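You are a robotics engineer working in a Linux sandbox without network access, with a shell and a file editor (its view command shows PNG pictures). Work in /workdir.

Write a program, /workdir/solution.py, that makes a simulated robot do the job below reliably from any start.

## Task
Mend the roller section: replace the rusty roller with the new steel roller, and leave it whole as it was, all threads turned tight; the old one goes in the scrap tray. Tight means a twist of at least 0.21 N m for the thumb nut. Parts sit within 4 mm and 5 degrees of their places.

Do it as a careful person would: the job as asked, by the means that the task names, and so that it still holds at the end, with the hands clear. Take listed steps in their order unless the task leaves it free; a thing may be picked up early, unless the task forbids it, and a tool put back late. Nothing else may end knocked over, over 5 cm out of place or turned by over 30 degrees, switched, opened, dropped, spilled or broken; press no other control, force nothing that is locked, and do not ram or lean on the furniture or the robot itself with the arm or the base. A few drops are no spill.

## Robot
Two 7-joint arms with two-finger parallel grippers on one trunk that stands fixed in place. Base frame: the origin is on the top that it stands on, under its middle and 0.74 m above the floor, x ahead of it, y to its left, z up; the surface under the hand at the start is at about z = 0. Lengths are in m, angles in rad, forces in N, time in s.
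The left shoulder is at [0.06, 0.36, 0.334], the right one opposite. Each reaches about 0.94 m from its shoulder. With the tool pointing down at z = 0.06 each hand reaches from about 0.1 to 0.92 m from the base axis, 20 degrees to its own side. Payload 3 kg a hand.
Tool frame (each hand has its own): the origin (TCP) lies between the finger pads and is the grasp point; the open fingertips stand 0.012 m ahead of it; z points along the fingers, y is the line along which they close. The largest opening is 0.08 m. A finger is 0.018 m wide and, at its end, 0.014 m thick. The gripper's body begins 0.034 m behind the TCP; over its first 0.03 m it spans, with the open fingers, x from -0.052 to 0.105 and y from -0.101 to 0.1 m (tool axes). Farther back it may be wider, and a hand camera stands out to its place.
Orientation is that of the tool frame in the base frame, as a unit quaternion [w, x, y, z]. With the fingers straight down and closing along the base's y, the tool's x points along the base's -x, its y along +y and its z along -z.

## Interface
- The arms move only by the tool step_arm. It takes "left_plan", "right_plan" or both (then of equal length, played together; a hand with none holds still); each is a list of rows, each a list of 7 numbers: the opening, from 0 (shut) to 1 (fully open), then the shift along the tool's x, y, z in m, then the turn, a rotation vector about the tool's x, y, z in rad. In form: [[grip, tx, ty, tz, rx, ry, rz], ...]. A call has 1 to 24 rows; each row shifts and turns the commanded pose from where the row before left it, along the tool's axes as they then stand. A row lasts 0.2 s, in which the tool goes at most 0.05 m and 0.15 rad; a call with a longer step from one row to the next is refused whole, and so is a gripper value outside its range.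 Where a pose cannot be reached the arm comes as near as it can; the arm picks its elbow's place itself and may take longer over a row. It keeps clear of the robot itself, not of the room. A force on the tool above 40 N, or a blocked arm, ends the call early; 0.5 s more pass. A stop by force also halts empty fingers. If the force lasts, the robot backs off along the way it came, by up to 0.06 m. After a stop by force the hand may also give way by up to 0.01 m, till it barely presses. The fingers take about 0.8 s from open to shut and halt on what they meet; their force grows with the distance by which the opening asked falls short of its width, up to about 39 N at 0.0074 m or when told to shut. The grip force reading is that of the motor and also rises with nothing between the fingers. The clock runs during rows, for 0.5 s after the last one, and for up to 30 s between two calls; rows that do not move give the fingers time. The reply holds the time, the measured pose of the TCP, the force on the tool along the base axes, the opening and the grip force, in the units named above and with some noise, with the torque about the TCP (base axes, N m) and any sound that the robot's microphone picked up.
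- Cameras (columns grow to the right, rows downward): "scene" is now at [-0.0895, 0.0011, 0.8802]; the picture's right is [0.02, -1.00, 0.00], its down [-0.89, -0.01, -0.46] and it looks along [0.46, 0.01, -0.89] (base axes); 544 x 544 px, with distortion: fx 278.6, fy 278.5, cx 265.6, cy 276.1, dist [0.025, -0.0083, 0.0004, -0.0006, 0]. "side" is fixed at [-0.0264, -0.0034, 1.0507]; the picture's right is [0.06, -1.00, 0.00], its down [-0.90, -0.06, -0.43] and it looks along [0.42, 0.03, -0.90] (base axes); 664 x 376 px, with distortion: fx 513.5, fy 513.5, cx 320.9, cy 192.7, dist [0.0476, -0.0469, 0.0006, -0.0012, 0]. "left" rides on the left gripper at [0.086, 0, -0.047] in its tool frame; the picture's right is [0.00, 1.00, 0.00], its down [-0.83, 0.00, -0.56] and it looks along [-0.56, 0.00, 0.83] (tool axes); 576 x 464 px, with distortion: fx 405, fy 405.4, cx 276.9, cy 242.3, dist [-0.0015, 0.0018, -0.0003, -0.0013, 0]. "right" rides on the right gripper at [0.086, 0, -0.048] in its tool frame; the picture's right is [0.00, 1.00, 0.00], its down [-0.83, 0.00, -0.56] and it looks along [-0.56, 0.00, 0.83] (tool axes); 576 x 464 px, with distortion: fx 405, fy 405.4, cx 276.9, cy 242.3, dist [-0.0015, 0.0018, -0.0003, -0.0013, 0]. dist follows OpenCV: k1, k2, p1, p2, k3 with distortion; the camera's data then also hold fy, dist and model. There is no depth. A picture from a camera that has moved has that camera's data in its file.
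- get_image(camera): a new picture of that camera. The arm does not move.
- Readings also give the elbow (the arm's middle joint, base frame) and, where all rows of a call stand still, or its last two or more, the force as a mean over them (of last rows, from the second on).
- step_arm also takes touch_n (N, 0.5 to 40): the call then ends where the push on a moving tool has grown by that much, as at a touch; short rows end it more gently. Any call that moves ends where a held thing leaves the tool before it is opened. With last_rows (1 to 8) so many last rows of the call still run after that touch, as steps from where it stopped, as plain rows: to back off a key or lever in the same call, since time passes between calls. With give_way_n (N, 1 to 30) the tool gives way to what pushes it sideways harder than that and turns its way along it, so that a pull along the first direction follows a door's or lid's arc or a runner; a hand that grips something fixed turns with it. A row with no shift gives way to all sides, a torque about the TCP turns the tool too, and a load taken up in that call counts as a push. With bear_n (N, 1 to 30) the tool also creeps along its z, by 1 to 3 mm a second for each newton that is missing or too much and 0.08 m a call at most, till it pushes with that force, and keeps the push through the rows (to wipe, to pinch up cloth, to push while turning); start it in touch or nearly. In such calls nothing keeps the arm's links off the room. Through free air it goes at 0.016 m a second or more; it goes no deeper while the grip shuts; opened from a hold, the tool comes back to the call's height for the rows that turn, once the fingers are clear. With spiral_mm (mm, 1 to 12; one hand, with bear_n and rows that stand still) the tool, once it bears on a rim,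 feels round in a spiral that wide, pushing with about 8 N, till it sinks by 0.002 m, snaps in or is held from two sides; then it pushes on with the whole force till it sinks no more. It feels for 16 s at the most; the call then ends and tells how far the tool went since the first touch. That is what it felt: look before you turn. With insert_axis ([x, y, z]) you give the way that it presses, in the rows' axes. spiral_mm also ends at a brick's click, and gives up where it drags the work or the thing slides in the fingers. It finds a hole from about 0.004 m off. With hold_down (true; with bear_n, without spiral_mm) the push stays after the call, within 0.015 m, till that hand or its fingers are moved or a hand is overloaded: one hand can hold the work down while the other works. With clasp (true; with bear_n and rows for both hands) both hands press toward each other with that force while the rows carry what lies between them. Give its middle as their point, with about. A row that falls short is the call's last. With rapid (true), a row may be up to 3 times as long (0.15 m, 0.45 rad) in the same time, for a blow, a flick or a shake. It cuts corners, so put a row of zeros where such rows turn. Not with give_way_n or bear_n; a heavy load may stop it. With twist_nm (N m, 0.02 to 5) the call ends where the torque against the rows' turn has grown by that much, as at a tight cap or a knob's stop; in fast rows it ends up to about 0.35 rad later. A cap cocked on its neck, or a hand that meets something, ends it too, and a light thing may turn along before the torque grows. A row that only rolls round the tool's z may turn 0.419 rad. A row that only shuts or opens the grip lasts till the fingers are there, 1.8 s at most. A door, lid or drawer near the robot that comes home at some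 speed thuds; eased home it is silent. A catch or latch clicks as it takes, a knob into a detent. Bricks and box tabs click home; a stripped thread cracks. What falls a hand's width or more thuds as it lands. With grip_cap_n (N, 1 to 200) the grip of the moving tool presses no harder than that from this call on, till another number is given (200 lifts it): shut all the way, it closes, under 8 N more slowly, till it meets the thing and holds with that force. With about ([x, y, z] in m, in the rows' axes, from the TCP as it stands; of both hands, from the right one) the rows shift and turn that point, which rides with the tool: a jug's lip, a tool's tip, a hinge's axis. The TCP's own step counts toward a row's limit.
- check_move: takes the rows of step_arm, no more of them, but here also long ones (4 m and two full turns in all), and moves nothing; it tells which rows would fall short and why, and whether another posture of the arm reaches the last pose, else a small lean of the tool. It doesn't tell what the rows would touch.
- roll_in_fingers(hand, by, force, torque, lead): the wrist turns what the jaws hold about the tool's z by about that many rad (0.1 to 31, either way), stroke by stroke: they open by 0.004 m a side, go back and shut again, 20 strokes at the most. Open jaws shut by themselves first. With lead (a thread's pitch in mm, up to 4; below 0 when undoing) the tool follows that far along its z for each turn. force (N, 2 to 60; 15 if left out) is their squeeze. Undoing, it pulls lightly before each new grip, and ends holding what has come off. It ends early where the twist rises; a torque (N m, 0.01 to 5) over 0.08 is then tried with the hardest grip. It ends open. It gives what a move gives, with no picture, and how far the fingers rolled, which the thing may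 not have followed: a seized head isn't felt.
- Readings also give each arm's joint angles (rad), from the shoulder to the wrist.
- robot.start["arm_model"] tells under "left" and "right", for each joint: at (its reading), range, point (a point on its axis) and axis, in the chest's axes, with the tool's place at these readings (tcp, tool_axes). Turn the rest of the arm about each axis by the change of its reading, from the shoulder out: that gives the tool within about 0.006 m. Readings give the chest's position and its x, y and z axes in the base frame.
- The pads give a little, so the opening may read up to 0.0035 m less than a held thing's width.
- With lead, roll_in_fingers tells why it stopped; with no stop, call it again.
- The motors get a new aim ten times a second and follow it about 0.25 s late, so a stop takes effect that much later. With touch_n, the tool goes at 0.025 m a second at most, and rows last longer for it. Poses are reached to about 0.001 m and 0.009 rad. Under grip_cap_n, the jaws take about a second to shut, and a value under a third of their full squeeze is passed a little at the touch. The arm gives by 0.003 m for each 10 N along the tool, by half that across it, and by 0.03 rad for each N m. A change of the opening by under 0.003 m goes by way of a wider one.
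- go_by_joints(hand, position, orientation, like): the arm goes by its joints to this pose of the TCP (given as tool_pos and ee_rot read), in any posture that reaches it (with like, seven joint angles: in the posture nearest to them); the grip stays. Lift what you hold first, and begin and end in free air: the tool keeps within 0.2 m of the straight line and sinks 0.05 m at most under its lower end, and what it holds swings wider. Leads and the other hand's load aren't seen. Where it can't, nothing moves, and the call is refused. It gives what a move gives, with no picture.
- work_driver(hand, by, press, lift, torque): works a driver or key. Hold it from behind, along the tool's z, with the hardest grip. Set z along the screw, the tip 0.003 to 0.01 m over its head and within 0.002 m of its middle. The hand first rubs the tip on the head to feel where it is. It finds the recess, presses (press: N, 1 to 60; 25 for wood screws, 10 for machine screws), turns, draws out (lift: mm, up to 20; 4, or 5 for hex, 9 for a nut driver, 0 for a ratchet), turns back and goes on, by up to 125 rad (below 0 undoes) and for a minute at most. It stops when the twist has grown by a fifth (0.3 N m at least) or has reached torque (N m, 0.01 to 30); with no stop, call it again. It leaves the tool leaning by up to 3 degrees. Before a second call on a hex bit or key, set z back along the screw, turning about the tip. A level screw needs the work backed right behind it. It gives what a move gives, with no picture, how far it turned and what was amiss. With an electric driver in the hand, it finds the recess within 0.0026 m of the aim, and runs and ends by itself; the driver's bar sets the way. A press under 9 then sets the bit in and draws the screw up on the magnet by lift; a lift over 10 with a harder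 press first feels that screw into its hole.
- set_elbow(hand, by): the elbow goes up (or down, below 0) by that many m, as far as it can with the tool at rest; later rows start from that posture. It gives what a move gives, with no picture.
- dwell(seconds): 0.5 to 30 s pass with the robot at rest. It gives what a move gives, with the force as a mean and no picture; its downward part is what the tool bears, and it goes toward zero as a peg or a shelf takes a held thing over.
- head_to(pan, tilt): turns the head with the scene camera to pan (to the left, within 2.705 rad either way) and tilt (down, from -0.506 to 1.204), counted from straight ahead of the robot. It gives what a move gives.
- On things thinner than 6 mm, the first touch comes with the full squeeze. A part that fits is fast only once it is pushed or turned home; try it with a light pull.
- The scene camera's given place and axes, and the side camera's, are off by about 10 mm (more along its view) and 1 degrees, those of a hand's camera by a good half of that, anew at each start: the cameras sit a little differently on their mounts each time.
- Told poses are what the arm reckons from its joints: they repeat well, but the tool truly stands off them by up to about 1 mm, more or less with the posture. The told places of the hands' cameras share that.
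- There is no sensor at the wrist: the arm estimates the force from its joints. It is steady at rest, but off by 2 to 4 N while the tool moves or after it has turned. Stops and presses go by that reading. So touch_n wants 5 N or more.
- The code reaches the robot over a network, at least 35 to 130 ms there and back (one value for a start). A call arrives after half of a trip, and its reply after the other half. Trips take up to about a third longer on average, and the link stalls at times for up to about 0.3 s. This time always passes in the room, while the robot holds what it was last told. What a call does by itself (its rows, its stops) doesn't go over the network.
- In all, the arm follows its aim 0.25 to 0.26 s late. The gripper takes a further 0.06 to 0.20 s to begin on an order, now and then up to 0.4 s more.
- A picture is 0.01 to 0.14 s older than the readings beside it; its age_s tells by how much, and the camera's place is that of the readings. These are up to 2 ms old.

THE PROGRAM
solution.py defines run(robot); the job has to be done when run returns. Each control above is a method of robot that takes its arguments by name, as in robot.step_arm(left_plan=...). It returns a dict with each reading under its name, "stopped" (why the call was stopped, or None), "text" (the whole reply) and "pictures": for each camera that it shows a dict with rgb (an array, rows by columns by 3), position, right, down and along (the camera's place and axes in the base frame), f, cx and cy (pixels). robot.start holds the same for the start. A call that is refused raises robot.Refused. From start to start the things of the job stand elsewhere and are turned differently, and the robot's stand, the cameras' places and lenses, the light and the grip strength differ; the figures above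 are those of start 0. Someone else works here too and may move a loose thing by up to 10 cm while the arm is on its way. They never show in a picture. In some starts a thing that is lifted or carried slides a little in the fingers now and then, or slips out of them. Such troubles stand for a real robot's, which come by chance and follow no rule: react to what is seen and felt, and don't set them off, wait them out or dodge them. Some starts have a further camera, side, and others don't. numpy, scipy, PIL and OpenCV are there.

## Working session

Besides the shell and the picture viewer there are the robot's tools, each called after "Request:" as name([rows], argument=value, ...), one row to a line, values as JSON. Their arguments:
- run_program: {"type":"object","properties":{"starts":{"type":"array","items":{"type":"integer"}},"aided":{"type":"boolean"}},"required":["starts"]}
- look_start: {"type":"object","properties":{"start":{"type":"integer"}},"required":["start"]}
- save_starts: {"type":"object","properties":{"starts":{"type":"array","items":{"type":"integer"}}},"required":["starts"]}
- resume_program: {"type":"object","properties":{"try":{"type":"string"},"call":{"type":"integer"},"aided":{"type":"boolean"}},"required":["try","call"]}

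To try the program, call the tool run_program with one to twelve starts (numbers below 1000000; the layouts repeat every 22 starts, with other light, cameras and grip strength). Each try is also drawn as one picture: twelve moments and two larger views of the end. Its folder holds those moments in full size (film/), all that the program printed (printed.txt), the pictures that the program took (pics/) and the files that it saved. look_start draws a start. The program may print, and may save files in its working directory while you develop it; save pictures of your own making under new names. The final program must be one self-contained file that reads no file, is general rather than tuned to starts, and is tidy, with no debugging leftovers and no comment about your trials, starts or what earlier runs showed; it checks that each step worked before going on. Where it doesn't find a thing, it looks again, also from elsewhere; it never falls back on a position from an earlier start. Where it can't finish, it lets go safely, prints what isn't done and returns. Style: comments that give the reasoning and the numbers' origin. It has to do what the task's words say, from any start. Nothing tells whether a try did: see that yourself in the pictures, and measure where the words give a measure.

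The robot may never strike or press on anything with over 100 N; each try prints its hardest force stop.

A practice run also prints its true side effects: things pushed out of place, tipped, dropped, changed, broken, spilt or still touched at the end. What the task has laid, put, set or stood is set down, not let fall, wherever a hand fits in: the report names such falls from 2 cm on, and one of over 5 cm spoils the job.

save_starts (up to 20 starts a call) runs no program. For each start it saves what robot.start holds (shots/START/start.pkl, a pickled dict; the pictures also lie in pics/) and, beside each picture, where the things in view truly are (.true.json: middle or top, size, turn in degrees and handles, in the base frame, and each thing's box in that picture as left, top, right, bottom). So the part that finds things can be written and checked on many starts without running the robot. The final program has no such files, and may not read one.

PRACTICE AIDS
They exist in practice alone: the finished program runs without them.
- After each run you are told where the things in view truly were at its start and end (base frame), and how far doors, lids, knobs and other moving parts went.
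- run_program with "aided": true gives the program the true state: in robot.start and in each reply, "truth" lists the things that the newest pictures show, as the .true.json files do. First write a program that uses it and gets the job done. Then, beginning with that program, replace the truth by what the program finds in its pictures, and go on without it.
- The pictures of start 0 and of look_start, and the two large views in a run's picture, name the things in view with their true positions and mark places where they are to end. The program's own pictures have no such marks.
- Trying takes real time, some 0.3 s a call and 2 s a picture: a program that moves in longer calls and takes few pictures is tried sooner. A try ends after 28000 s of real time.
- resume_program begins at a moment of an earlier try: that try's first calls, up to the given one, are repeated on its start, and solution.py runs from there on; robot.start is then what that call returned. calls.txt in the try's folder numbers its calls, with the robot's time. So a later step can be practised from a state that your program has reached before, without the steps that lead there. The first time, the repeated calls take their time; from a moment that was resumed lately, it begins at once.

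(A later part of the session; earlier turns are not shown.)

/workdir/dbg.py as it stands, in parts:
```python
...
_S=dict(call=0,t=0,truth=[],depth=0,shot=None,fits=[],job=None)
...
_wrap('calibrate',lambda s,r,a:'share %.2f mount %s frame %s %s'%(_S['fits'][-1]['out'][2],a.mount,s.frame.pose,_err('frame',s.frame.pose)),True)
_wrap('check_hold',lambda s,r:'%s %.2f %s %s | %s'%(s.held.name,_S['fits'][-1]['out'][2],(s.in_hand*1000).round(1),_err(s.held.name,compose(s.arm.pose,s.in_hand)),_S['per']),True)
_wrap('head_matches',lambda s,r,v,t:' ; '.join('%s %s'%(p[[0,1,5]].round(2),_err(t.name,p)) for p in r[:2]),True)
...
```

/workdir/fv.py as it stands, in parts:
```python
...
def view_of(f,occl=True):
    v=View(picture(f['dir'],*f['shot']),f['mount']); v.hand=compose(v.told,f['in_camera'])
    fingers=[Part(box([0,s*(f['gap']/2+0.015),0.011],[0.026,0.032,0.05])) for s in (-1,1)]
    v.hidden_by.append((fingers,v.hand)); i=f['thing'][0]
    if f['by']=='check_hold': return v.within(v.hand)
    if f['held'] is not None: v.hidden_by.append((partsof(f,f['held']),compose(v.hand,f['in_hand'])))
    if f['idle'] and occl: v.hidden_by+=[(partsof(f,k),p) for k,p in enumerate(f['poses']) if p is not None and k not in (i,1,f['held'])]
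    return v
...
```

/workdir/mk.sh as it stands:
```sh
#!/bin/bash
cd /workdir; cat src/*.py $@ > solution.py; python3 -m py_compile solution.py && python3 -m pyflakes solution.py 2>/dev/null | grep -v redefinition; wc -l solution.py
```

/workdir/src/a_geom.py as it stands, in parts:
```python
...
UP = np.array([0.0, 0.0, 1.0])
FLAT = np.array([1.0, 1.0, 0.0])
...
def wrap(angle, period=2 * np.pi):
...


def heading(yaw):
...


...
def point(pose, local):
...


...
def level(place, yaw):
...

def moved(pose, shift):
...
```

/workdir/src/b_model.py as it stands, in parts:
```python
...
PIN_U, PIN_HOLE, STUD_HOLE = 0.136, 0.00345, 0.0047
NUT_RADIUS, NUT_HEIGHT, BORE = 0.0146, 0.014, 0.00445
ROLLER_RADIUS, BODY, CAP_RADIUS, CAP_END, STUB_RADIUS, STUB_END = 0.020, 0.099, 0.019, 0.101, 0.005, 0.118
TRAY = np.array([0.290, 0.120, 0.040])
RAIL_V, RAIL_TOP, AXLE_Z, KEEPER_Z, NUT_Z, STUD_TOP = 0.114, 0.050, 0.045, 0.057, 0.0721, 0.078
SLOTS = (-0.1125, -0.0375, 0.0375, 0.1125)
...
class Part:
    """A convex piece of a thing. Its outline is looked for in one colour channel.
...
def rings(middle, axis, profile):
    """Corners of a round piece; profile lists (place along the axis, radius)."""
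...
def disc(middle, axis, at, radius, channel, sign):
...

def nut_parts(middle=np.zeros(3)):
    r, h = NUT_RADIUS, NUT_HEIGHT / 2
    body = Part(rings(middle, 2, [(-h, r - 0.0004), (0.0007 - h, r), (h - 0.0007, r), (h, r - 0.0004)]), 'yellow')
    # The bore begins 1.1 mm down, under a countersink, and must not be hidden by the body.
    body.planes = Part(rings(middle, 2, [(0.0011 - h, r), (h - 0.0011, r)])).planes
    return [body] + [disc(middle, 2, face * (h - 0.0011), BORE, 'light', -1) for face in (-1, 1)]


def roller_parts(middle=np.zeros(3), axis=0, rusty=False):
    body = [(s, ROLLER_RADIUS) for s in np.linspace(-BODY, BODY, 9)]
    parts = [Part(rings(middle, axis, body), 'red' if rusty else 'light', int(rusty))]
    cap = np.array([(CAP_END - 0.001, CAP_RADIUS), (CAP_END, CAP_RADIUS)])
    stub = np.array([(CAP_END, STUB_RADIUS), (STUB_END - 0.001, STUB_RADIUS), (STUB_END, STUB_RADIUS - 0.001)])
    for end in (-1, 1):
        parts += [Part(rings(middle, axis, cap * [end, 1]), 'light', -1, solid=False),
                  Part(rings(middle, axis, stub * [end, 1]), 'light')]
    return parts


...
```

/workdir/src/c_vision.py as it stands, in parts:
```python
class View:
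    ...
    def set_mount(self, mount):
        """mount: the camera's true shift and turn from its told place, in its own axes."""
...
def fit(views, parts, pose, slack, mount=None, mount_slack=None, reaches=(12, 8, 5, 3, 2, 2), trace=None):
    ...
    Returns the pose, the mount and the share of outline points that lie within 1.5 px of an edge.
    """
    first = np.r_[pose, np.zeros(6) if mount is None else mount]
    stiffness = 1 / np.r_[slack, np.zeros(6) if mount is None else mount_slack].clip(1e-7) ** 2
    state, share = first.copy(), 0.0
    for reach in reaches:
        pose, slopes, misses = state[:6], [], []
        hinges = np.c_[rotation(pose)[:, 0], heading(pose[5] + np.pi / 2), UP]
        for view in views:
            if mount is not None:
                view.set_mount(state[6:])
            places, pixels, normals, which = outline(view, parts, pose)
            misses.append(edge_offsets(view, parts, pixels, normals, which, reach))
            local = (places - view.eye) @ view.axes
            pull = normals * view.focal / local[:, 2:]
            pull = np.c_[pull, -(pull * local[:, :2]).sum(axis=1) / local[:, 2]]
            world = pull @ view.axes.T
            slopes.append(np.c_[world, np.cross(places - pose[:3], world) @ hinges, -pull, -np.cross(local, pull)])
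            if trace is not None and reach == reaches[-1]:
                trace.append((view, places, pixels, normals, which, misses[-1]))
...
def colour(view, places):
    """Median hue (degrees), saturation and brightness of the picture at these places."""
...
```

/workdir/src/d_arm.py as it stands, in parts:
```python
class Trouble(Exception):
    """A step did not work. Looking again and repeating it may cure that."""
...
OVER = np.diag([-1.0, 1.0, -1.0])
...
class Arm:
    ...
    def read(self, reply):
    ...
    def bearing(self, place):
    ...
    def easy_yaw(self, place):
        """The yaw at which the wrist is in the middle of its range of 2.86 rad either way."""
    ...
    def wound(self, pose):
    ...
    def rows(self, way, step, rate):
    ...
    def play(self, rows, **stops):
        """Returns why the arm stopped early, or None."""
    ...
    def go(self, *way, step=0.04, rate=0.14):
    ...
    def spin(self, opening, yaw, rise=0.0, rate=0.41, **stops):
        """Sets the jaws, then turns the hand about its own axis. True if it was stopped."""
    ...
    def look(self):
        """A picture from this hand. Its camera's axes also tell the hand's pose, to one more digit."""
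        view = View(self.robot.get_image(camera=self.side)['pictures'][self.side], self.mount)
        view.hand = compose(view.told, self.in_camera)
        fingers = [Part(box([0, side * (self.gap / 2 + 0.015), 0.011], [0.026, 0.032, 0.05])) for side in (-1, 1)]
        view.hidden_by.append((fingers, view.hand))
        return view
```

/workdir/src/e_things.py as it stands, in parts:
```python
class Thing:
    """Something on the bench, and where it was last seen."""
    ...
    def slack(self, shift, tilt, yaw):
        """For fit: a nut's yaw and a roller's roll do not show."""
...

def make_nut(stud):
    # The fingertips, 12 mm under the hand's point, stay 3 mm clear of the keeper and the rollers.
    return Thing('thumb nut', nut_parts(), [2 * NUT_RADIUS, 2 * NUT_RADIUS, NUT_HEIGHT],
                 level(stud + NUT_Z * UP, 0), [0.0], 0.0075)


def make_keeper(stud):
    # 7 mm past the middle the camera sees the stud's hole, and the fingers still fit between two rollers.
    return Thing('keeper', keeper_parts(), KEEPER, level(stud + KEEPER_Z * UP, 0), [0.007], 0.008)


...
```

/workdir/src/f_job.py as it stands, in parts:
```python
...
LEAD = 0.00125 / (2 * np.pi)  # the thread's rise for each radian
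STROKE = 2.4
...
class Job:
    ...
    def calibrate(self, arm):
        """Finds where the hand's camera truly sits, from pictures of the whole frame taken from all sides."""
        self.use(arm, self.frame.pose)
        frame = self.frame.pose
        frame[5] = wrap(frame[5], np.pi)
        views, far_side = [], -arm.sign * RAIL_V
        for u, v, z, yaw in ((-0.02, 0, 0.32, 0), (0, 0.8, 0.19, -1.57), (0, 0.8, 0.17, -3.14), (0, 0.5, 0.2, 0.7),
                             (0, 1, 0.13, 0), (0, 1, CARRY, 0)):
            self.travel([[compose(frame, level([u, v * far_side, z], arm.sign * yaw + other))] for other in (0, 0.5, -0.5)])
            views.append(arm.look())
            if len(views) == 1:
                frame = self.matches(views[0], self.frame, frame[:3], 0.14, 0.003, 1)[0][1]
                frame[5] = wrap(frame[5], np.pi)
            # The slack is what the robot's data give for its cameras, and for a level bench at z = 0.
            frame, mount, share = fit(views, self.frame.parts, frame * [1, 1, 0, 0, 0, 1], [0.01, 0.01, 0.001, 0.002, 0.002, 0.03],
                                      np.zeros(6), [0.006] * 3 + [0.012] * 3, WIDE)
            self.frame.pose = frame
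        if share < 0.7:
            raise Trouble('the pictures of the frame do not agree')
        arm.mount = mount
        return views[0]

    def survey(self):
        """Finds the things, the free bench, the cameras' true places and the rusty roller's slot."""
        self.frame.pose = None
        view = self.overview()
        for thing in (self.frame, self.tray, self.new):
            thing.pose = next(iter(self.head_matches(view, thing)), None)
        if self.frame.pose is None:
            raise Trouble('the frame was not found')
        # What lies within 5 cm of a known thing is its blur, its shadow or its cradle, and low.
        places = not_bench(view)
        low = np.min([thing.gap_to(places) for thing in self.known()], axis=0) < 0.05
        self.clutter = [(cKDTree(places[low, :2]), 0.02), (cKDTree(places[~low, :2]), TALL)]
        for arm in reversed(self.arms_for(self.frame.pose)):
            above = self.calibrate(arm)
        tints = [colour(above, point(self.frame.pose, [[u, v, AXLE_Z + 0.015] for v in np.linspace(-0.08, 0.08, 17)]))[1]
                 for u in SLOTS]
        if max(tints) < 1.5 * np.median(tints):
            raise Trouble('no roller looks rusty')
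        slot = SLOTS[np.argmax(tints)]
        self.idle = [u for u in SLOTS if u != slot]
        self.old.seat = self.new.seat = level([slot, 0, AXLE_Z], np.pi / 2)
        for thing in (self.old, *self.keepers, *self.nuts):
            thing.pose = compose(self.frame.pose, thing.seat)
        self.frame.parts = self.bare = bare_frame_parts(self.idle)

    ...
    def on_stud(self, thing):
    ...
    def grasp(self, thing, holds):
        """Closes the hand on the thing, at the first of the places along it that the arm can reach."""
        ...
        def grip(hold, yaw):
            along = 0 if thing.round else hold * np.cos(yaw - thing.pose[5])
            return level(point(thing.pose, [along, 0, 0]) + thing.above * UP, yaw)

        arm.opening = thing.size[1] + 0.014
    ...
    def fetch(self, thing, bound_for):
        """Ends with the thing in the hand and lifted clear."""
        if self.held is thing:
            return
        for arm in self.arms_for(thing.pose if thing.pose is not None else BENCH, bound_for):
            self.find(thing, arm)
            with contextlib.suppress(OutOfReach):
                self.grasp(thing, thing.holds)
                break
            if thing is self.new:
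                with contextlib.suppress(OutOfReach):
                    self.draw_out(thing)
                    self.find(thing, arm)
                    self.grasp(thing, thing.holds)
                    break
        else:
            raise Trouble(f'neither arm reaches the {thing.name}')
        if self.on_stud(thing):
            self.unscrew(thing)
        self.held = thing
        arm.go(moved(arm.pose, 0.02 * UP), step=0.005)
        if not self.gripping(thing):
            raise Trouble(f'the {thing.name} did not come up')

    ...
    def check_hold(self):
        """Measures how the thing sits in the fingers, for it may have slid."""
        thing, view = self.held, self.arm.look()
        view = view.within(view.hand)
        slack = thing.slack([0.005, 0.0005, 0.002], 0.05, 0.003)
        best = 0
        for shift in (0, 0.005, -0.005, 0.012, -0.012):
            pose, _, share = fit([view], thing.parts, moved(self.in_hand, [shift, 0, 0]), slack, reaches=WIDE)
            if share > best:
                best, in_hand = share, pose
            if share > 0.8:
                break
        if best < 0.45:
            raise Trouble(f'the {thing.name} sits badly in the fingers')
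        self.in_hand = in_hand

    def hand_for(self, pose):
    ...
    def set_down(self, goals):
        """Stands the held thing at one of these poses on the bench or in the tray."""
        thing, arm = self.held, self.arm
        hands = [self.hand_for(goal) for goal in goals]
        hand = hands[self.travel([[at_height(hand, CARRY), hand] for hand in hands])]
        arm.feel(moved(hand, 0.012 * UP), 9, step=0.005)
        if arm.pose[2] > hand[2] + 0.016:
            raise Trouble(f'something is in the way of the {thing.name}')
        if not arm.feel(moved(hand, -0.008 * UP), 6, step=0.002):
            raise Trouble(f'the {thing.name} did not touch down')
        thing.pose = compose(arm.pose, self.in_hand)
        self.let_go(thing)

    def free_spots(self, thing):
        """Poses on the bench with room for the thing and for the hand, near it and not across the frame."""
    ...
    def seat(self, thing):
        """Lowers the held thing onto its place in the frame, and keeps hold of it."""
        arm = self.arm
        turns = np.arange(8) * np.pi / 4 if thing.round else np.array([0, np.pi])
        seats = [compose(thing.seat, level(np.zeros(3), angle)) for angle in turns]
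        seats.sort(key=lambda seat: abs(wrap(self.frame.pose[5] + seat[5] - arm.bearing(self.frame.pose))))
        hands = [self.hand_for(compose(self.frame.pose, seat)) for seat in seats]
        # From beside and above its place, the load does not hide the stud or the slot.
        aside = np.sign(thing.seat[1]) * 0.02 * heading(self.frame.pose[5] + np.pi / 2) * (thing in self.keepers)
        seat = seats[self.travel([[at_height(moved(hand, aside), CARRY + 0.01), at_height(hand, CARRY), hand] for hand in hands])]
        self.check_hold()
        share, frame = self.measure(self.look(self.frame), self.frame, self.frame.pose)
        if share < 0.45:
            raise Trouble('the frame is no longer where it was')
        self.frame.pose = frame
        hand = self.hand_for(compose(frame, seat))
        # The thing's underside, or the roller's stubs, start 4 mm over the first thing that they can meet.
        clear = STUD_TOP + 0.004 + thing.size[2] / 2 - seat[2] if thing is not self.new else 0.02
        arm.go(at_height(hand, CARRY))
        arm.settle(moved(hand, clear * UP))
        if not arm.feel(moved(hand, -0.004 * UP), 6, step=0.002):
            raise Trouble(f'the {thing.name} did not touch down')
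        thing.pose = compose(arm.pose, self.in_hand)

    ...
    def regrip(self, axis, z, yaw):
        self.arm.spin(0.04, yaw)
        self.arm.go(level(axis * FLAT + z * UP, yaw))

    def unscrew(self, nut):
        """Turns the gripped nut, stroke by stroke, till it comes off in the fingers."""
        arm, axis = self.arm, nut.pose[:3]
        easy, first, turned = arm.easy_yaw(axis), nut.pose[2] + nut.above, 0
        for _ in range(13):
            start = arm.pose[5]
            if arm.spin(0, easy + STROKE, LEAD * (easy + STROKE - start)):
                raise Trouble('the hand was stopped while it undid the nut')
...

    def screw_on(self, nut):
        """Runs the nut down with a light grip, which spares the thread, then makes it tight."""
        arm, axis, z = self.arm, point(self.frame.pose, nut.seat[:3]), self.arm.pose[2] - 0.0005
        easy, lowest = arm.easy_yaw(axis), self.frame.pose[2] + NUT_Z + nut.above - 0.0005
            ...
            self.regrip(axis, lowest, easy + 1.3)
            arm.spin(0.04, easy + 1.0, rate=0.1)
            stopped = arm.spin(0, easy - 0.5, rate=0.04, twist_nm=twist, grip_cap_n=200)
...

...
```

View /workdir/v/a.png

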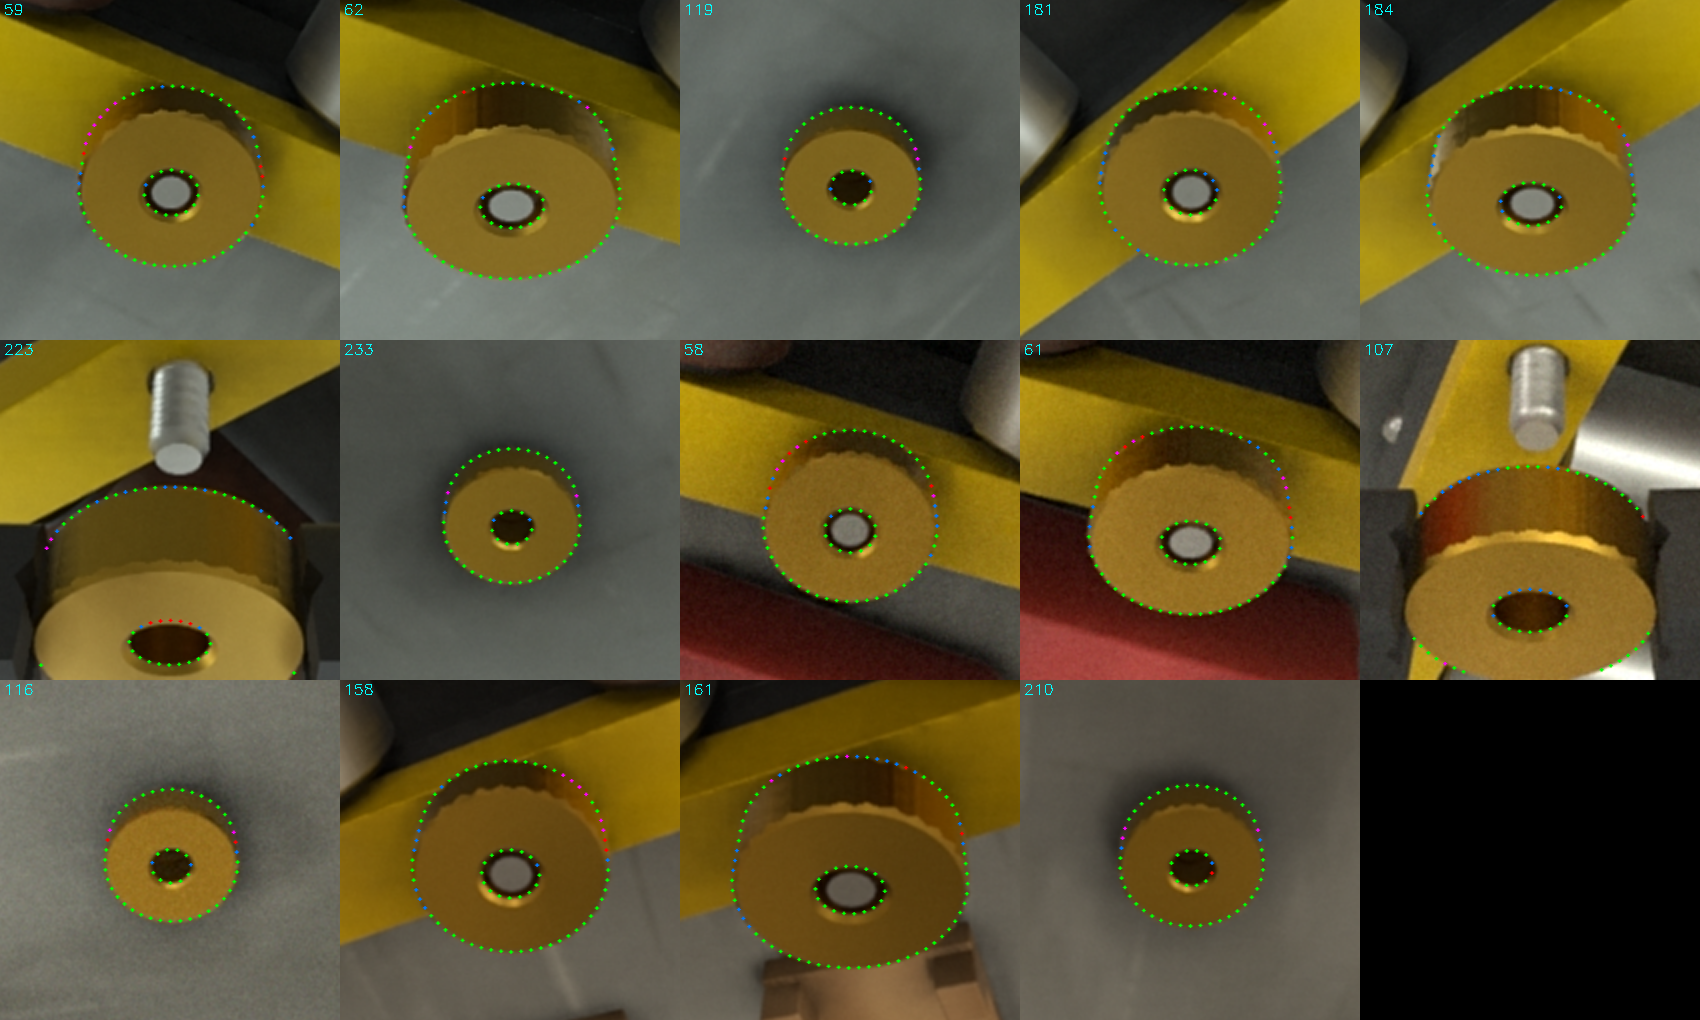

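```bash
cd /workdir; cat > ed.py <<'EOF'
def sub(path,*pairs):
    s=open(path).read()
    for a,b in zip(pairs[::2],pairs[1::2]):
        assert s.count(a)==1,(path,s.count(a),a)
        s=s.replace(a,b)
    open(path,'w').write(s)
def between(path,a,b,new):
    s=open(path).read(); i=s.index(a); j=s.index(b,i+1) if b else len(s)
    open(path,'w').write(s[:i]+new+s[j:])
EOF
python3 - <<'EOF'
from ed import *
sub('src/b_model.py',"NUT_RADIUS, NUT_HEIGHT, BORE = 0.0146, 0.014, 0.00445","NUT_RADIUS, NUT_HEIGHT, WHEEL, BORE = 0.0147, 0.015, 0.010, 0.00435","0.057, 0.0721, 0.078","0.057, 0.072, 0.078")
between('src/b_model.py','def nut_parts','def roller_parts','''def nut_parts(middle=np.zeros(3)):
    """The knurled wheel and its bore. The collar under the wheel does not show from above."""
    r, top = NUT_RADIUS, NUT_HEIGHT / 2
    low = top - WHEEL
    wheel = Part(rings(middle, 2, [(low, r - 0.0005), (low + 0.0007, r), (top - 0.0009, r), (top, r - 0.0005)]), 'yellow')
    # The bore begins 0.8 mm down, under a countersink, and must not be hidden by the wheel.
    wheel.planes = Part(rings(middle, 2, [(low, r), (top - 0.0008, r)])).planes
    return [wheel, disc(middle, 2, top - 0.0008, BORE, 'light', -1)]


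''')
sub('src/d_arm.py',"side * (self.gap / 2 + 0.015), 0.011], [0.026, 0.032, 0.05]","side * (self.gap / 2 + 0.016), 0.011], [0.026, 0.03, 0.05]")
sub('fv.py',"s*(f['gap']/2+0.015),0.011],[0.026,0.032,0.05]","s*(f['gap']/2+0.016),0.011],[0.026,0.03,0.05]")
between('src/e_things.py','def make_nut','def make_keeper','''def make_nut(stud):
    # 5 mm past the middle the camera sees the bore. The fingertips, 12 mm under the hand's point,
    # cover the wheel and stay 4 mm over the keeper and the rollers.
    return Thing('thumb nut', nut_parts(), [2 * NUT_RADIUS, 2 * NUT_RADIUS, NUT_HEIGHT],
                 level(stud + NUT_Z * UP, 0), [0.005], 0.009)


''')
J='src/f_job.py'
sub(J,"        return views[0]\n","        for view in views:\n            view.set_mount(mount)\n        return views\n",
"            above = self.calibrate(arm)\n","            views = self.calibrate(arm)\n",
'''        tints = [colour(above, point(self.frame.pose, [[u, v, AXLE_Z + 0.015] for v in np.linspace(-0.08, 0.08, 17)]))[1]
                 for u in SLOTS]
        if max(tints) < 1.5 * np.median(tints):
''','''        # Rust has a saturation of about 0.5, steel under 0.25.
        spines = [point(self.frame.pose, [[u, v, AXLE_Z + 0.01] for v in np.linspace(-0.08, 0.08, 17)]) for u in SLOTS]
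        tints = np.nanmedian([[colour(view, spine)[1] for spine in spines] for view in views], axis=0)
        if not tints.max() > np.median(tints) + 0.15:
''',
'''            along = 0 if thing.round else hold * np.cos(yaw - thing.pose[5])
            return level(point(thing.pose, [along, 0, 0]) + thing.above * UP, yaw)
''','''            along = hold * heading(yaw - thing.pose[5])
            return level(point(thing.pose, along) + thing.above * UP, yaw)
''',
'''                self.grasp(thing, thing.holds)
                break
            if thing is self.new:''','''                self.grasp(thing, [0] if self.on_stud(thing) else thing.holds)
                break
            if thing is self.new:''',
'''        if best < 0.45:
            raise Trouble(f'the {thing.name} sits badly in the fingers')
        self.in_hand = in_hand
''','''        if best > 0.6:
            self.in_hand = in_hand
        return best > 0.6
''',
'''        self.check_hold()
        share, frame =''','''        if not self.check_hold():
            raise Trouble(f'the {thing.name} sits badly in the fingers')
        share, frame =''',
"moved(hand, -0.008 * UP), 6, step=0.002)","moved(hand, -0.016 * UP), 6, step=0.002)",
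"moved(hand, -0.004 * UP), 6, step=0.002)","moved(hand, -0.012 * UP), 6, step=0.002)",
'''        self.check_hold()
        self.set_down(self.free_spots(thing))''','''        if thing in self.keepers:
            self.check_hold()
        self.set_down(self.free_spots(thing))''',
'''        for _ in range(13):
            sink = min(''','''        # The first stroke, about the nut's own axis, starts the thread before the fingers let go.
        arm.spin(0, easy - STROKE, -LEAD * (arm.pose[5] - easy + STROKE) - 0.0005, 0.12,
                 about=(OVER @ self.in_hand[:3] * FLAT).tolist(), twist_nm=0.3)
        z = arm.pose[2] + self.in_hand[2] + nut.above
        self.regrip(axis, z, easy + STROKE)
        for _ in range(13):
            sink = min(''',
"arm, axis, z = self.arm, point(self.frame.pose, nut.seat[:3]), self.arm.pose[2] - 0.0005","arm, axis = self.arm, point(self.frame.pose, nut.seat[:3])",
"        seats.sort(key=lambda seat: abs(wrap(self.frame.pose[5] + seat[5] - arm.bearing(self.frame.pose))))\n",
"        # A nut is set on with the wrist wound back, ready for a long first stroke.\n        best = arm.easy_yaw(self.frame.pose) + 1.5 if thing.round else arm.bearing(self.frame.pose)\n        seats.sort(key=lambda seat: abs(wrap(self.frame.pose[5] + seat[5] - best)))\n",
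"        self.arm.spin(0.04, yaw)\n","        self.arm.spin(0.042, yaw)\n",
"arm.spin(0.04, easy + 1.0, rate=0.1)","arm.spin(0.042, easy + 1.0, rate=0.1)",
)
sub('dbg.py',"'%s %.2f %s %s | %s'%(s.held.name,_S['fits'][-1]['out'][2],","'%s %s %.2f %s %s | %s'%(s.held.name,r,_S['fits'][-1]['out'][2],")
EOF
grep -n "regrip(self" -A4 src/f_job.py; ./mk.sh dbg.py
```

```text
400:    def regrip(self, axis, z, yaw):
401-        self.arm.spin(0.042, yaw)
402-        self.arm.go(level(axis * FLAT + z * UP, yaw))
403-
404-    def unscrew(self, nut):
1208 solution.py
```

```bash
cd /workdir; python3 - <<'EOF'
from ed import *
J='src/f_job.py'
between(J,"        # The first stroke, about","        for _ in range(13):\n            sink",'''        # The first stroke, about the nut's own axis, starts the thread before the fingers let go.
        z, first = nut.pose[2] - 0.0005, nut.pose[5]
        turns = np.linspace(0, easy - STROKE - arm.pose[5], 32)
        way = [arm.wound(self.hand_for(level(axis * FLAT + (z + LEAD * a) * UP, first + a))) for a in turns]
        arm.play(arm.rows(way, 0.01, 0.14), twist_nm=0.3)
        z += LEAD * turns[-1] + nut.above
        self.regrip(axis, z, arm.pose[5])
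        self.regrip(axis, z, easy + STROKE)
''')
sub(J,"slack = thing.slack([0.005, 0.0005, 0.002], 0.05, 0.003)","slack = thing.slack([0.005, 0.0005, 0.002], 0.03, 0.003) * [1, 1, 1, 0.1, 1, 1]")
EOF
./mk.sh dbg.py
```

```text
1211 solution.py
```

Request:
run_program(starts=[0,1,4,11,12,19], aided=true)

```text
start 0: the program ran to its end; ended at 701 s after 458 calls; force stops 0; side effects: none; picture: runs/015_start0/film.png
truly, at the start (base frame, m): roller section frame middle [0.354, 0.014, 0.039], turned -80.0 degrees; steel roller middle [0.244, -0.006, 0.045], turned -80.0 degrees; steel roller middle [0.273, 0.345, 0.028], turned -71.0 degrees; steel roller middle [0.391, 0.021, 0.045], turned -80.0 degrees; steel roller middle [0.465, 0.034, 0.045], turned -80.0 degrees; yellow keeper bar middle [0.334, 0.127, 0.057], turned -80.0 degrees; yellow keeper bar middle [0.374, -0.098, 0.057], turned -80.0 degrees; thumb nut middle [0.334, 0.127, 0.072], turned -80.0 degrees; thumb nut middle [0.374, -0.098, 0.072], turned -80.0 degrees; rusty roller middle [0.317, 0.008, 0.045], turned -80.0 degrees; scrap tray top [0.265, -0.315, 0.004], turned -90.0 degrees; tool box lid middle [0.689, 0.47, 0.167], turned to -0.0 degrees (shut 0.0, open 105.0); leaflet middle [0.695, -0.045, 0.133], turned -91.0 degrees; tool box middle [0.69, 0.47, 0.062], turned -92.0 degrees; scrap tray middle [0.265, -0.315, 0.02], turned -90.0 degrees; safety goggles middle [0.68, -0.52, 0.037], turned -65.0 degrees
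truly, at the end (base frame, m): roller section frame middle [0.354, 0.014, 0.039], turned -80.0 degrees; steel roller middle [0.243, -0.006, 0.045], turned -80.0 degrees; steel roller middle [0.318, 0.009, 0.045], turned -80.0 degrees; steel roller middle [0.391, 0.021, 0.045], turned -80.0 degrees; steel roller middle [0.465, 0.034, 0.045], turned -80.0 degrees; yellow keeper bar middle [0.386, 0.334, 0.007], turned -12.0 degrees; yellow keeper bar middle [0.475, -0.311, 0.007], turned 168.0 degrees; thumb nut middle [0.416, 0.26, 0.008], turned -180.0 degrees; thumb nut middle [0.43, -0.207, 0.008], turned -16.0 degrees; rusty roller middle [0.264, -0.315, 0.024], turned -90.0 degrees; scrap tray top [0.265, -0.315, 0.004], turned -90.0 degrees; leaflet middle [0.695, -0.045, 0.133], turned -91.0 degrees; scrap tray middle [0.265, -0.315, 0.02], turned -90.0 degrees; roller cradle middle [0.273, 0.345, 0.01], turned -71.0 degrees
truly, parts that move: tool box lid turns from 0 (shut) to 105 (open) degrees: -0 at the start, -0 to -0 on the way, -0 at the end
[ 335   575] Trouble: the new roller does not sit in its place.
[ 373   610] Trouble: the new roller does not sit in its place.
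[ 408   645] Trouble: the new roller does not sit in its place.
[ 448   684] Trouble: the new roller does not sit in its place.
[ 456   699] Trouble: the new roller is no longer where it was.
[ 458   701] Not done: new roller
[ 458   701] END cpu 68

start 1: the program ran to its end; ended at 760 s after 520 calls; force stops 0; side effects: none; picture: runs/015_start1/film.png
truly, at the start (base frame, m): roller section frame middle [0.283, -0.036, 0.039], turned -94.0 degrees; steel roller middle [0.171, -0.028, 0.045], turned -94.0 degrees; steel roller middle [0.202, 0.291, 0.028], turned -104.0 degrees; steel roller middle [0.321, -0.039, 0.045], turned -94.0 degrees; steel roller middle [0.396, -0.044, 0.045], turned -94.0 degrees; yellow keeper bar middle [0.292, 0.078, 0.057], turned -94.0 degrees; yellow keeper bar middle [0.275, -0.15, 0.057], turned -94.0 degrees; thumb nut middle [0.292, 0.078, 0.072], turned -94.0 degrees; thumb nut middle [0.275, -0.15, 0.072], turned -94.0 degrees; rusty roller middle [0.246, -0.033, 0.045], turned -94.0 degrees; scrap tray top [0.265, -0.365, 0.004], turned -90.0 degrees; leaflet middle [0.582, -0.101, 0.133], turned -87.0 degrees; scrap tray middle [0.265, -0.365, 0.02], turned -90.0 degrees; tool box lid middle [0.689, 0.42, 0.167], turned to -0.0 degrees (shut 0.0, open 105.0); safety goggles middle [0.68, -0.57, 0.037], turned -65.0 degrees
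truly, at the end (base frame, m): roller section frame middle [0.283, -0.036, 0.039], turned -94.0 degrees; steel roller middle [0.171, -0.028, 0.045], turned -94.0 degrees; steel roller middle [0.247, -0.032, 0.045], turned -94.0 degrees; steel roller middle [0.321, -0.039, 0.045], turned -94.0 degrees; steel roller middle [0.396, -0.044, 0.045], turned -94.0 degrees; yellow keeper bar middle [0.31, 0.32, 0.007], turned -26.0 degrees; yellow keeper bar middle [0.35, 0.268, 0.007], turned -26.0 degrees; thumb nut middle [0.414, 0.214, 0.008], turned 129.0 degrees; thumb nut middle [0.414, -0.34, 0.008], turned -47.0 degrees; rusty roller middle [0.265, -0.365, 0.024], turned -90.0 degrees; scrap tray top [0.265, -0.365, 0.004], turned -90.0 degrees; scrap tray middle [0.265, -0.365, 0.02], turned -90.0 degrees; leaflet middle [0.582, -0.101, 0.133], turned -87.0 degrees; roller cradle middle [0.202, 0.29, 0.01], turned -104.0 degrees
truly, parts that move: tool box lid turns from 0 (shut) to 105 (open) degrees: -0 at the start, -0 to -0 on the way, -0 at the end
[ 360   583] Trouble: the new roller does not sit in its place.
[ 400   624] Trouble: the new roller does not sit in its place.
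[ 437   659] Trouble: the new roller does not sit in its place.
[ 476   694] Trouble: the new roller does not sit in its place.
[ 518   754] Trouble: the new roller does not sit in its place.
[ 520   760] Not done: new roller
[ 520   760] END cpu 79

start 4: the program ran to its end; ended at 651 s after 363 calls; force stops 0; side effects: none; picture: runs/015_start4/film.png
truly, at the start (base frame, m): roller section frame middle [0.276, 0.13, 0.039], turned -81.0 degrees; steel roller middle [0.165, 0.113, 0.045], turned -81.0 degrees; steel roller middle [0.256, 0.428, 0.028], turned -56.0 degrees; steel roller middle [0.313, 0.136, 0.045], turned -81.0 degrees; steel roller middle [0.387, 0.147, 0.045], turned -81.0 degrees; yellow keeper bar middle [0.259, 0.243, 0.057], turned -81.0 degrees; yellow keeper bar middle [0.293, 0.017, 0.057], turned -81.0 degrees; thumb nut middle [0.259, 0.243, 0.072], turned -81.0 degrees; thumb nut middle [0.293, 0.017, 0.072], turned -81.0 degrees; rusty roller middle [0.239, 0.124, 0.045], turned -81.0 degrees; scrap tray top [0.265, -0.215, 0.004], turned -90.0 degrees; leaflet middle [0.64, 0.072, 0.133], turned -74.0 degrees; tool box lid middle [0.689, 0.57, 0.167], turned to -0.0 degrees (shut 0.0, open 105.0); roller cradle middle [0.256, 0.428, 0.01], turned -56.0 degrees; tool box middle [0.69, 0.57, 0.062], turned -92.0 degrees
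truly, at the end (base frame, m): roller section frame middle [0.276, 0.13, 0.039], turned -81.0 degrees; steel roller middle [0.165, 0.113, 0.045], turned -81.0 degrees; steel roller middle [0.256, 0.428, 0.028], turned -56.0 degrees; steel roller middle [0.313, 0.135, 0.045], turned -81.0 degrees; steel roller middle [0.387, 0.147, 0.045], turned -81.0 degrees; yellow keeper bar middle [0.401, -0.325, 0.007], turned -15.0 degrees; yellow keeper bar middle [0.46, -0.295, 0.007], turned -14.0 degrees; thumb nut middle [0.551, -0.235, 0.008], turned -177.0 degrees; thumb nut middle [0.43, -0.114, 0.008], turned 141.0 degrees; rusty roller middle [0.266, -0.216, 0.024], turned 90.0 degrees; scrap tray top [0.265, -0.215, 0.004], turned -90.0 degrees; scrap tray middle [0.265, -0.215, 0.02], turned -90.0 degrees
truly, parts that move: tool box lid turns from 0 (shut) to 105 (open) degrees: -0 at the start, -0 to -0 on the way, -0 at the end
[ 289   548] Trouble: the rusty roller does not lie in the tray.
[ 310   585] Trouble: the hand met something on its way to the rusty roller.
[ 328   606] Trouble: the hand met something on its way to the rusty roller.
[ 346   628] Trouble: the hand met something on its way to the rusty roller.
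[ 361   648] Trouble: the hand met something on its way to the rusty roller.
[ 363   651] Not done: rusty roller
[ 363   651] END cpu 92

start 11: the program ran to its end; ended at 2469 s after 1988 calls; force stops 0; side effects: none; picture: runs/015_start11/film.png
truly, at the start (base frame, m): roller section frame middle [0.309, -0.143, 0.039], turned -97.0 degrees; steel roller middle [0.197, -0.131, 0.045], turned -97.0 degrees; steel roller middle [0.176, 0.14, 0.028], turned -95.0 degrees; steel roller middle [0.346, -0.148, 0.045], turned -97.0 degrees; steel roller middle [0.421, -0.156, 0.045], turned -97.0 degrees; yellow keeper bar middle [0.322, -0.03, 0.057], turned -97.0 degrees; yellow keeper bar middle [0.296, -0.257, 0.057], turned -97.0 degrees; thumb nut middle [0.322, -0.03, 0.072], turned -97.0 degrees; thumb nut middle [0.296, -0.257, 0.072], turned -97.0 degrees; rusty roller middle [0.272, -0.139, 0.045], turned -97.0 degrees; scrap tray top [0.265, -0.465, 0.004], turned -90.0 degrees; scrap tray middle [0.265, -0.465, 0.02], turned -90.0 degrees; leaflet middle [0.655, -0.273, 0.133], turned -83.0 degrees; safety goggles middle [0.68, -0.67, 0.037], turned -65.0 degrees
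truly, at the end (base frame, m): roller section frame middle [0.309, -0.143, 0.039], turned -97.0 degrees; steel roller middle [0.197, -0.131, 0.045], turned -97.0 degrees; steel roller middle [0.176, 0.14, 0.028], turned -95.0 degrees; steel roller middle [0.346, -0.148, 0.045], turned -97.0 degrees; steel roller middle [0.421, -0.156, 0.045], turned -97.0 degrees; yellow keeper bar middle [0.385, 0.305, 0.007], turned -142.0 degrees; yellow keeper bar middle [0.398, 0.171, 0.007], turned -141.0 degrees; thumb nut middle [0.294, 0.125, 0.008], turned 104.0 degrees; thumb nut middle [0.37, 0.081, 0.008], turned -163.0 degrees; rusty roller middle [0.265, -0.449, 0.024], turned -90.0 degrees; scrap tray top [0.265, -0.465, 0.004], turned -90.0 degrees; scrap tray middle [0.265, -0.465, 0.02], turned -90.0 degrees; leaflet middle [0.655, -0.273, 0.133], turned -83.0 degrees
truly, parts that move: tool box lid turns from 0 (shut) to 105 (open) degrees: -0 at the start, -0 to -0 on the way, -0 at the end
[ 328   482] Trouble: the left arm does not reach there.
[ 624   811] Trouble: the rusty roller does not lie in the tray.
[1187  1452] Trouble: the rusty roller was not found.
[1605  2130] Trouble: the rusty roller was not found.
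[1986  2467] Trouble: the left arm fell short.
[1988  2469] Not done: rusty roller
[1988  2469] END cpu 731

start 12: the program ran to its end; ended at 658 s after 371 calls; force stops 0; side effects: none; picture: runs/015_start12/film.png
truly, at the start (base frame, m): roller section frame middle [0.311, 0.15, 0.039], turned -80.0 degrees; steel roller middle [0.2, 0.131, 0.045], turned -80.0 degrees; steel roller middle [0.422, 0.457, 0.02], turned 115.0 degrees; steel roller middle [0.348, 0.156, 0.045], turned -80.0 degrees; steel roller middle [0.422, 0.168, 0.045], turned -80.0 degrees; yellow keeper bar middle [0.292, 0.262, 0.057], turned -80.0 degrees; yellow keeper bar middle [0.33, 0.037, 0.057], turned -80.0 degrees; thumb nut middle [0.292, 0.262, 0.072], turned -80.0 degrees; thumb nut middle [0.33, 0.037, 0.072], turned -80.0 degrees; rusty roller middle [0.274, 0.143, 0.045], turned -80.0 degrees; scrap tray top [0.265, -0.165, 0.004], turned -90.0 degrees; leaflet middle [0.681, 0.056, 0.133], turned -89.0 degrees; tool box lid middle [0.689, 0.62, 0.167], turned to -0.0 degrees (shut 0.0, open 105.0); roller cradle middle [0.25, 0.46, 0.01], turned -90.0 degrees; tool box middle [0.69, 0.62, 0.062], turned -92.0 degrees; safety goggles middle [0.68, -0.37, 0.037], turned -65.0 degrees
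truly, at the end (base frame, m): roller section frame middle [0.311, 0.149, 0.039], turned -80.0 degrees; steel roller middle [0.2, 0.131, 0.045], turned -80.0 degrees; steel roller middle [0.422, 0.457, 0.02], turned 115.0 degrees; steel roller middle [0.348, 0.156, 0.045], turned -80.0 degrees; steel roller middle [0.422, 0.168, 0.045], turned -80.0 degrees; yellow keeper bar middle [0.505, -0.355, 0.007], turned 167.0 degrees; yellow keeper bar middle [0.46, -0.251, 0.007], turned -13.0 degrees; thumb nut middle [0.401, -0.174, 0.008], turned -29.0 degrees; thumb nut middle [0.415, -0.086, 0.008], turned -8.0 degrees; rusty roller middle [0.264, -0.166, 0.024], turned 90.0 degrees; scrap tray top [0.265, -0.165, 0.004], turned -90.0 degrees; scrap tray middle [0.265, -0.165, 0.02], turned -90.0 degrees
truly, parts that move: tool box lid turns from 0 (shut) to 105 (open) degrees: -0 at the start, -0 to -0 on the way, -0 at the end
[ 234   439] Trouble: something is in the way of the keeper.
[ 287   521] Trouble: the rusty roller does not lie in the tray.
[ 307   560] Trouble: the rusty roller is no longer where it was.
[ 325   581] Trouble: the hand met something on its way to the rusty roller.
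[ 339   604] Trouble: the rusty roller is no longer where it was.
[ 369   656] Trouble: the hand met something on its way to the rusty roller.
[ 371   658] Not done: rusty roller
[ 371   658] END cpu 102

start 19: the program ran to its end; ended at 1057 s after 702 calls; force stops 2, the hardest at 49 N; side effects: none; picture: runs/015_start19/film.png
truly, at the start (base frame, m): roller section frame middle [0.23, 0.064, 0.039], turned -85.0 degrees; steel roller middle [0.118, 0.054, 0.045], turned -85.0 degrees; steel roller middle [0.455, 0.361, 0.02], turned 43.0 degrees; steel roller middle [0.267, 0.067, 0.045], turned -85.0 degrees; steel roller middle [0.342, 0.074, 0.045], turned -85.0 degrees; yellow keeper bar middle [0.219, 0.177, 0.057], turned -85.0 degrees; yellow keeper bar middle [0.24, -0.05, 0.057], turned -85.0 degrees; thumb nut middle [0.219, 0.177, 0.072], turned -85.0 degrees; thumb nut middle [0.24, -0.05, 0.072], turned -85.0 degrees; rusty roller middle [0.192, 0.06, 0.045], turned -85.0 degrees; scrap tray top [0.265, -0.265, 0.004], turned -90.0 degrees; leaflet middle [0.658, -0.034, 0.133], turned -84.0 degrees; tool box lid middle [0.689, 0.52, 0.167], turned to -0.0 degrees (shut 0.0, open 105.0); roller cradle middle [0.25, 0.36, 0.01], turned -90.0 degrees; tool box middle [0.69, 0.52, 0.062], turned -92.0 degrees
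truly, at the end (base frame, m): roller section frame middle [0.23, 0.064, 0.039], turned -85.0 degrees; steel roller middle [0.118, 0.053, 0.045], turned -85.0 degrees; steel roller middle [0.455, 0.361, 0.02], turned 43.0 degrees; steel roller middle [0.267, 0.067, 0.045], turned -85.0 degrees; steel roller middle [0.342, 0.073, 0.045], turned -85.0 degrees; yellow keeper bar middle [0.22, 0.177, 0.057], turned -85.0 degrees; yellow keeper bar middle [0.446, -0.337, 0.007], turned -17.0 degrees; thumb nut middle [0.22, 0.177, 0.072], turned -90.0 degrees; thumb nut middle [0.429, -0.144, 0.008], turned -118.0 degrees; rusty roller middle [0.192, 0.06, 0.045], turned -85.0 degrees; scrap tray top [0.265, -0.265, 0.004], turned -90.0 degrees; safety goggles middle [0.68, -0.47, 0.037], turned -65.0 degrees; scrap tray middle [0.265, -0.265, 0.02], turned -90.0 degrees
truly, parts that move: tool box lid turns from 0 (shut) to 105 (open) degrees: -0 at the start, -0 to -0 on the way, -0 at the end
[ 144   271] Trouble: the keeper did not touch down.
[ 186   335] Trouble: the right arm fell short.
[ 218   393] Trouble: the right arm stopped in row 19 (right hand): the force on the tool passed its limit at 
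[ 320   578] Trouble: the right arm stopped in row 21 (right hand): the force on the tool passed its limit at 
[ 540   818] Trouble: the thumb nut was not found.
[ 700  1055] Trouble: the thumb nut was not found.
[ 702  1057] Not done: thumb nut
[ 702  1057] END cpu 75
```

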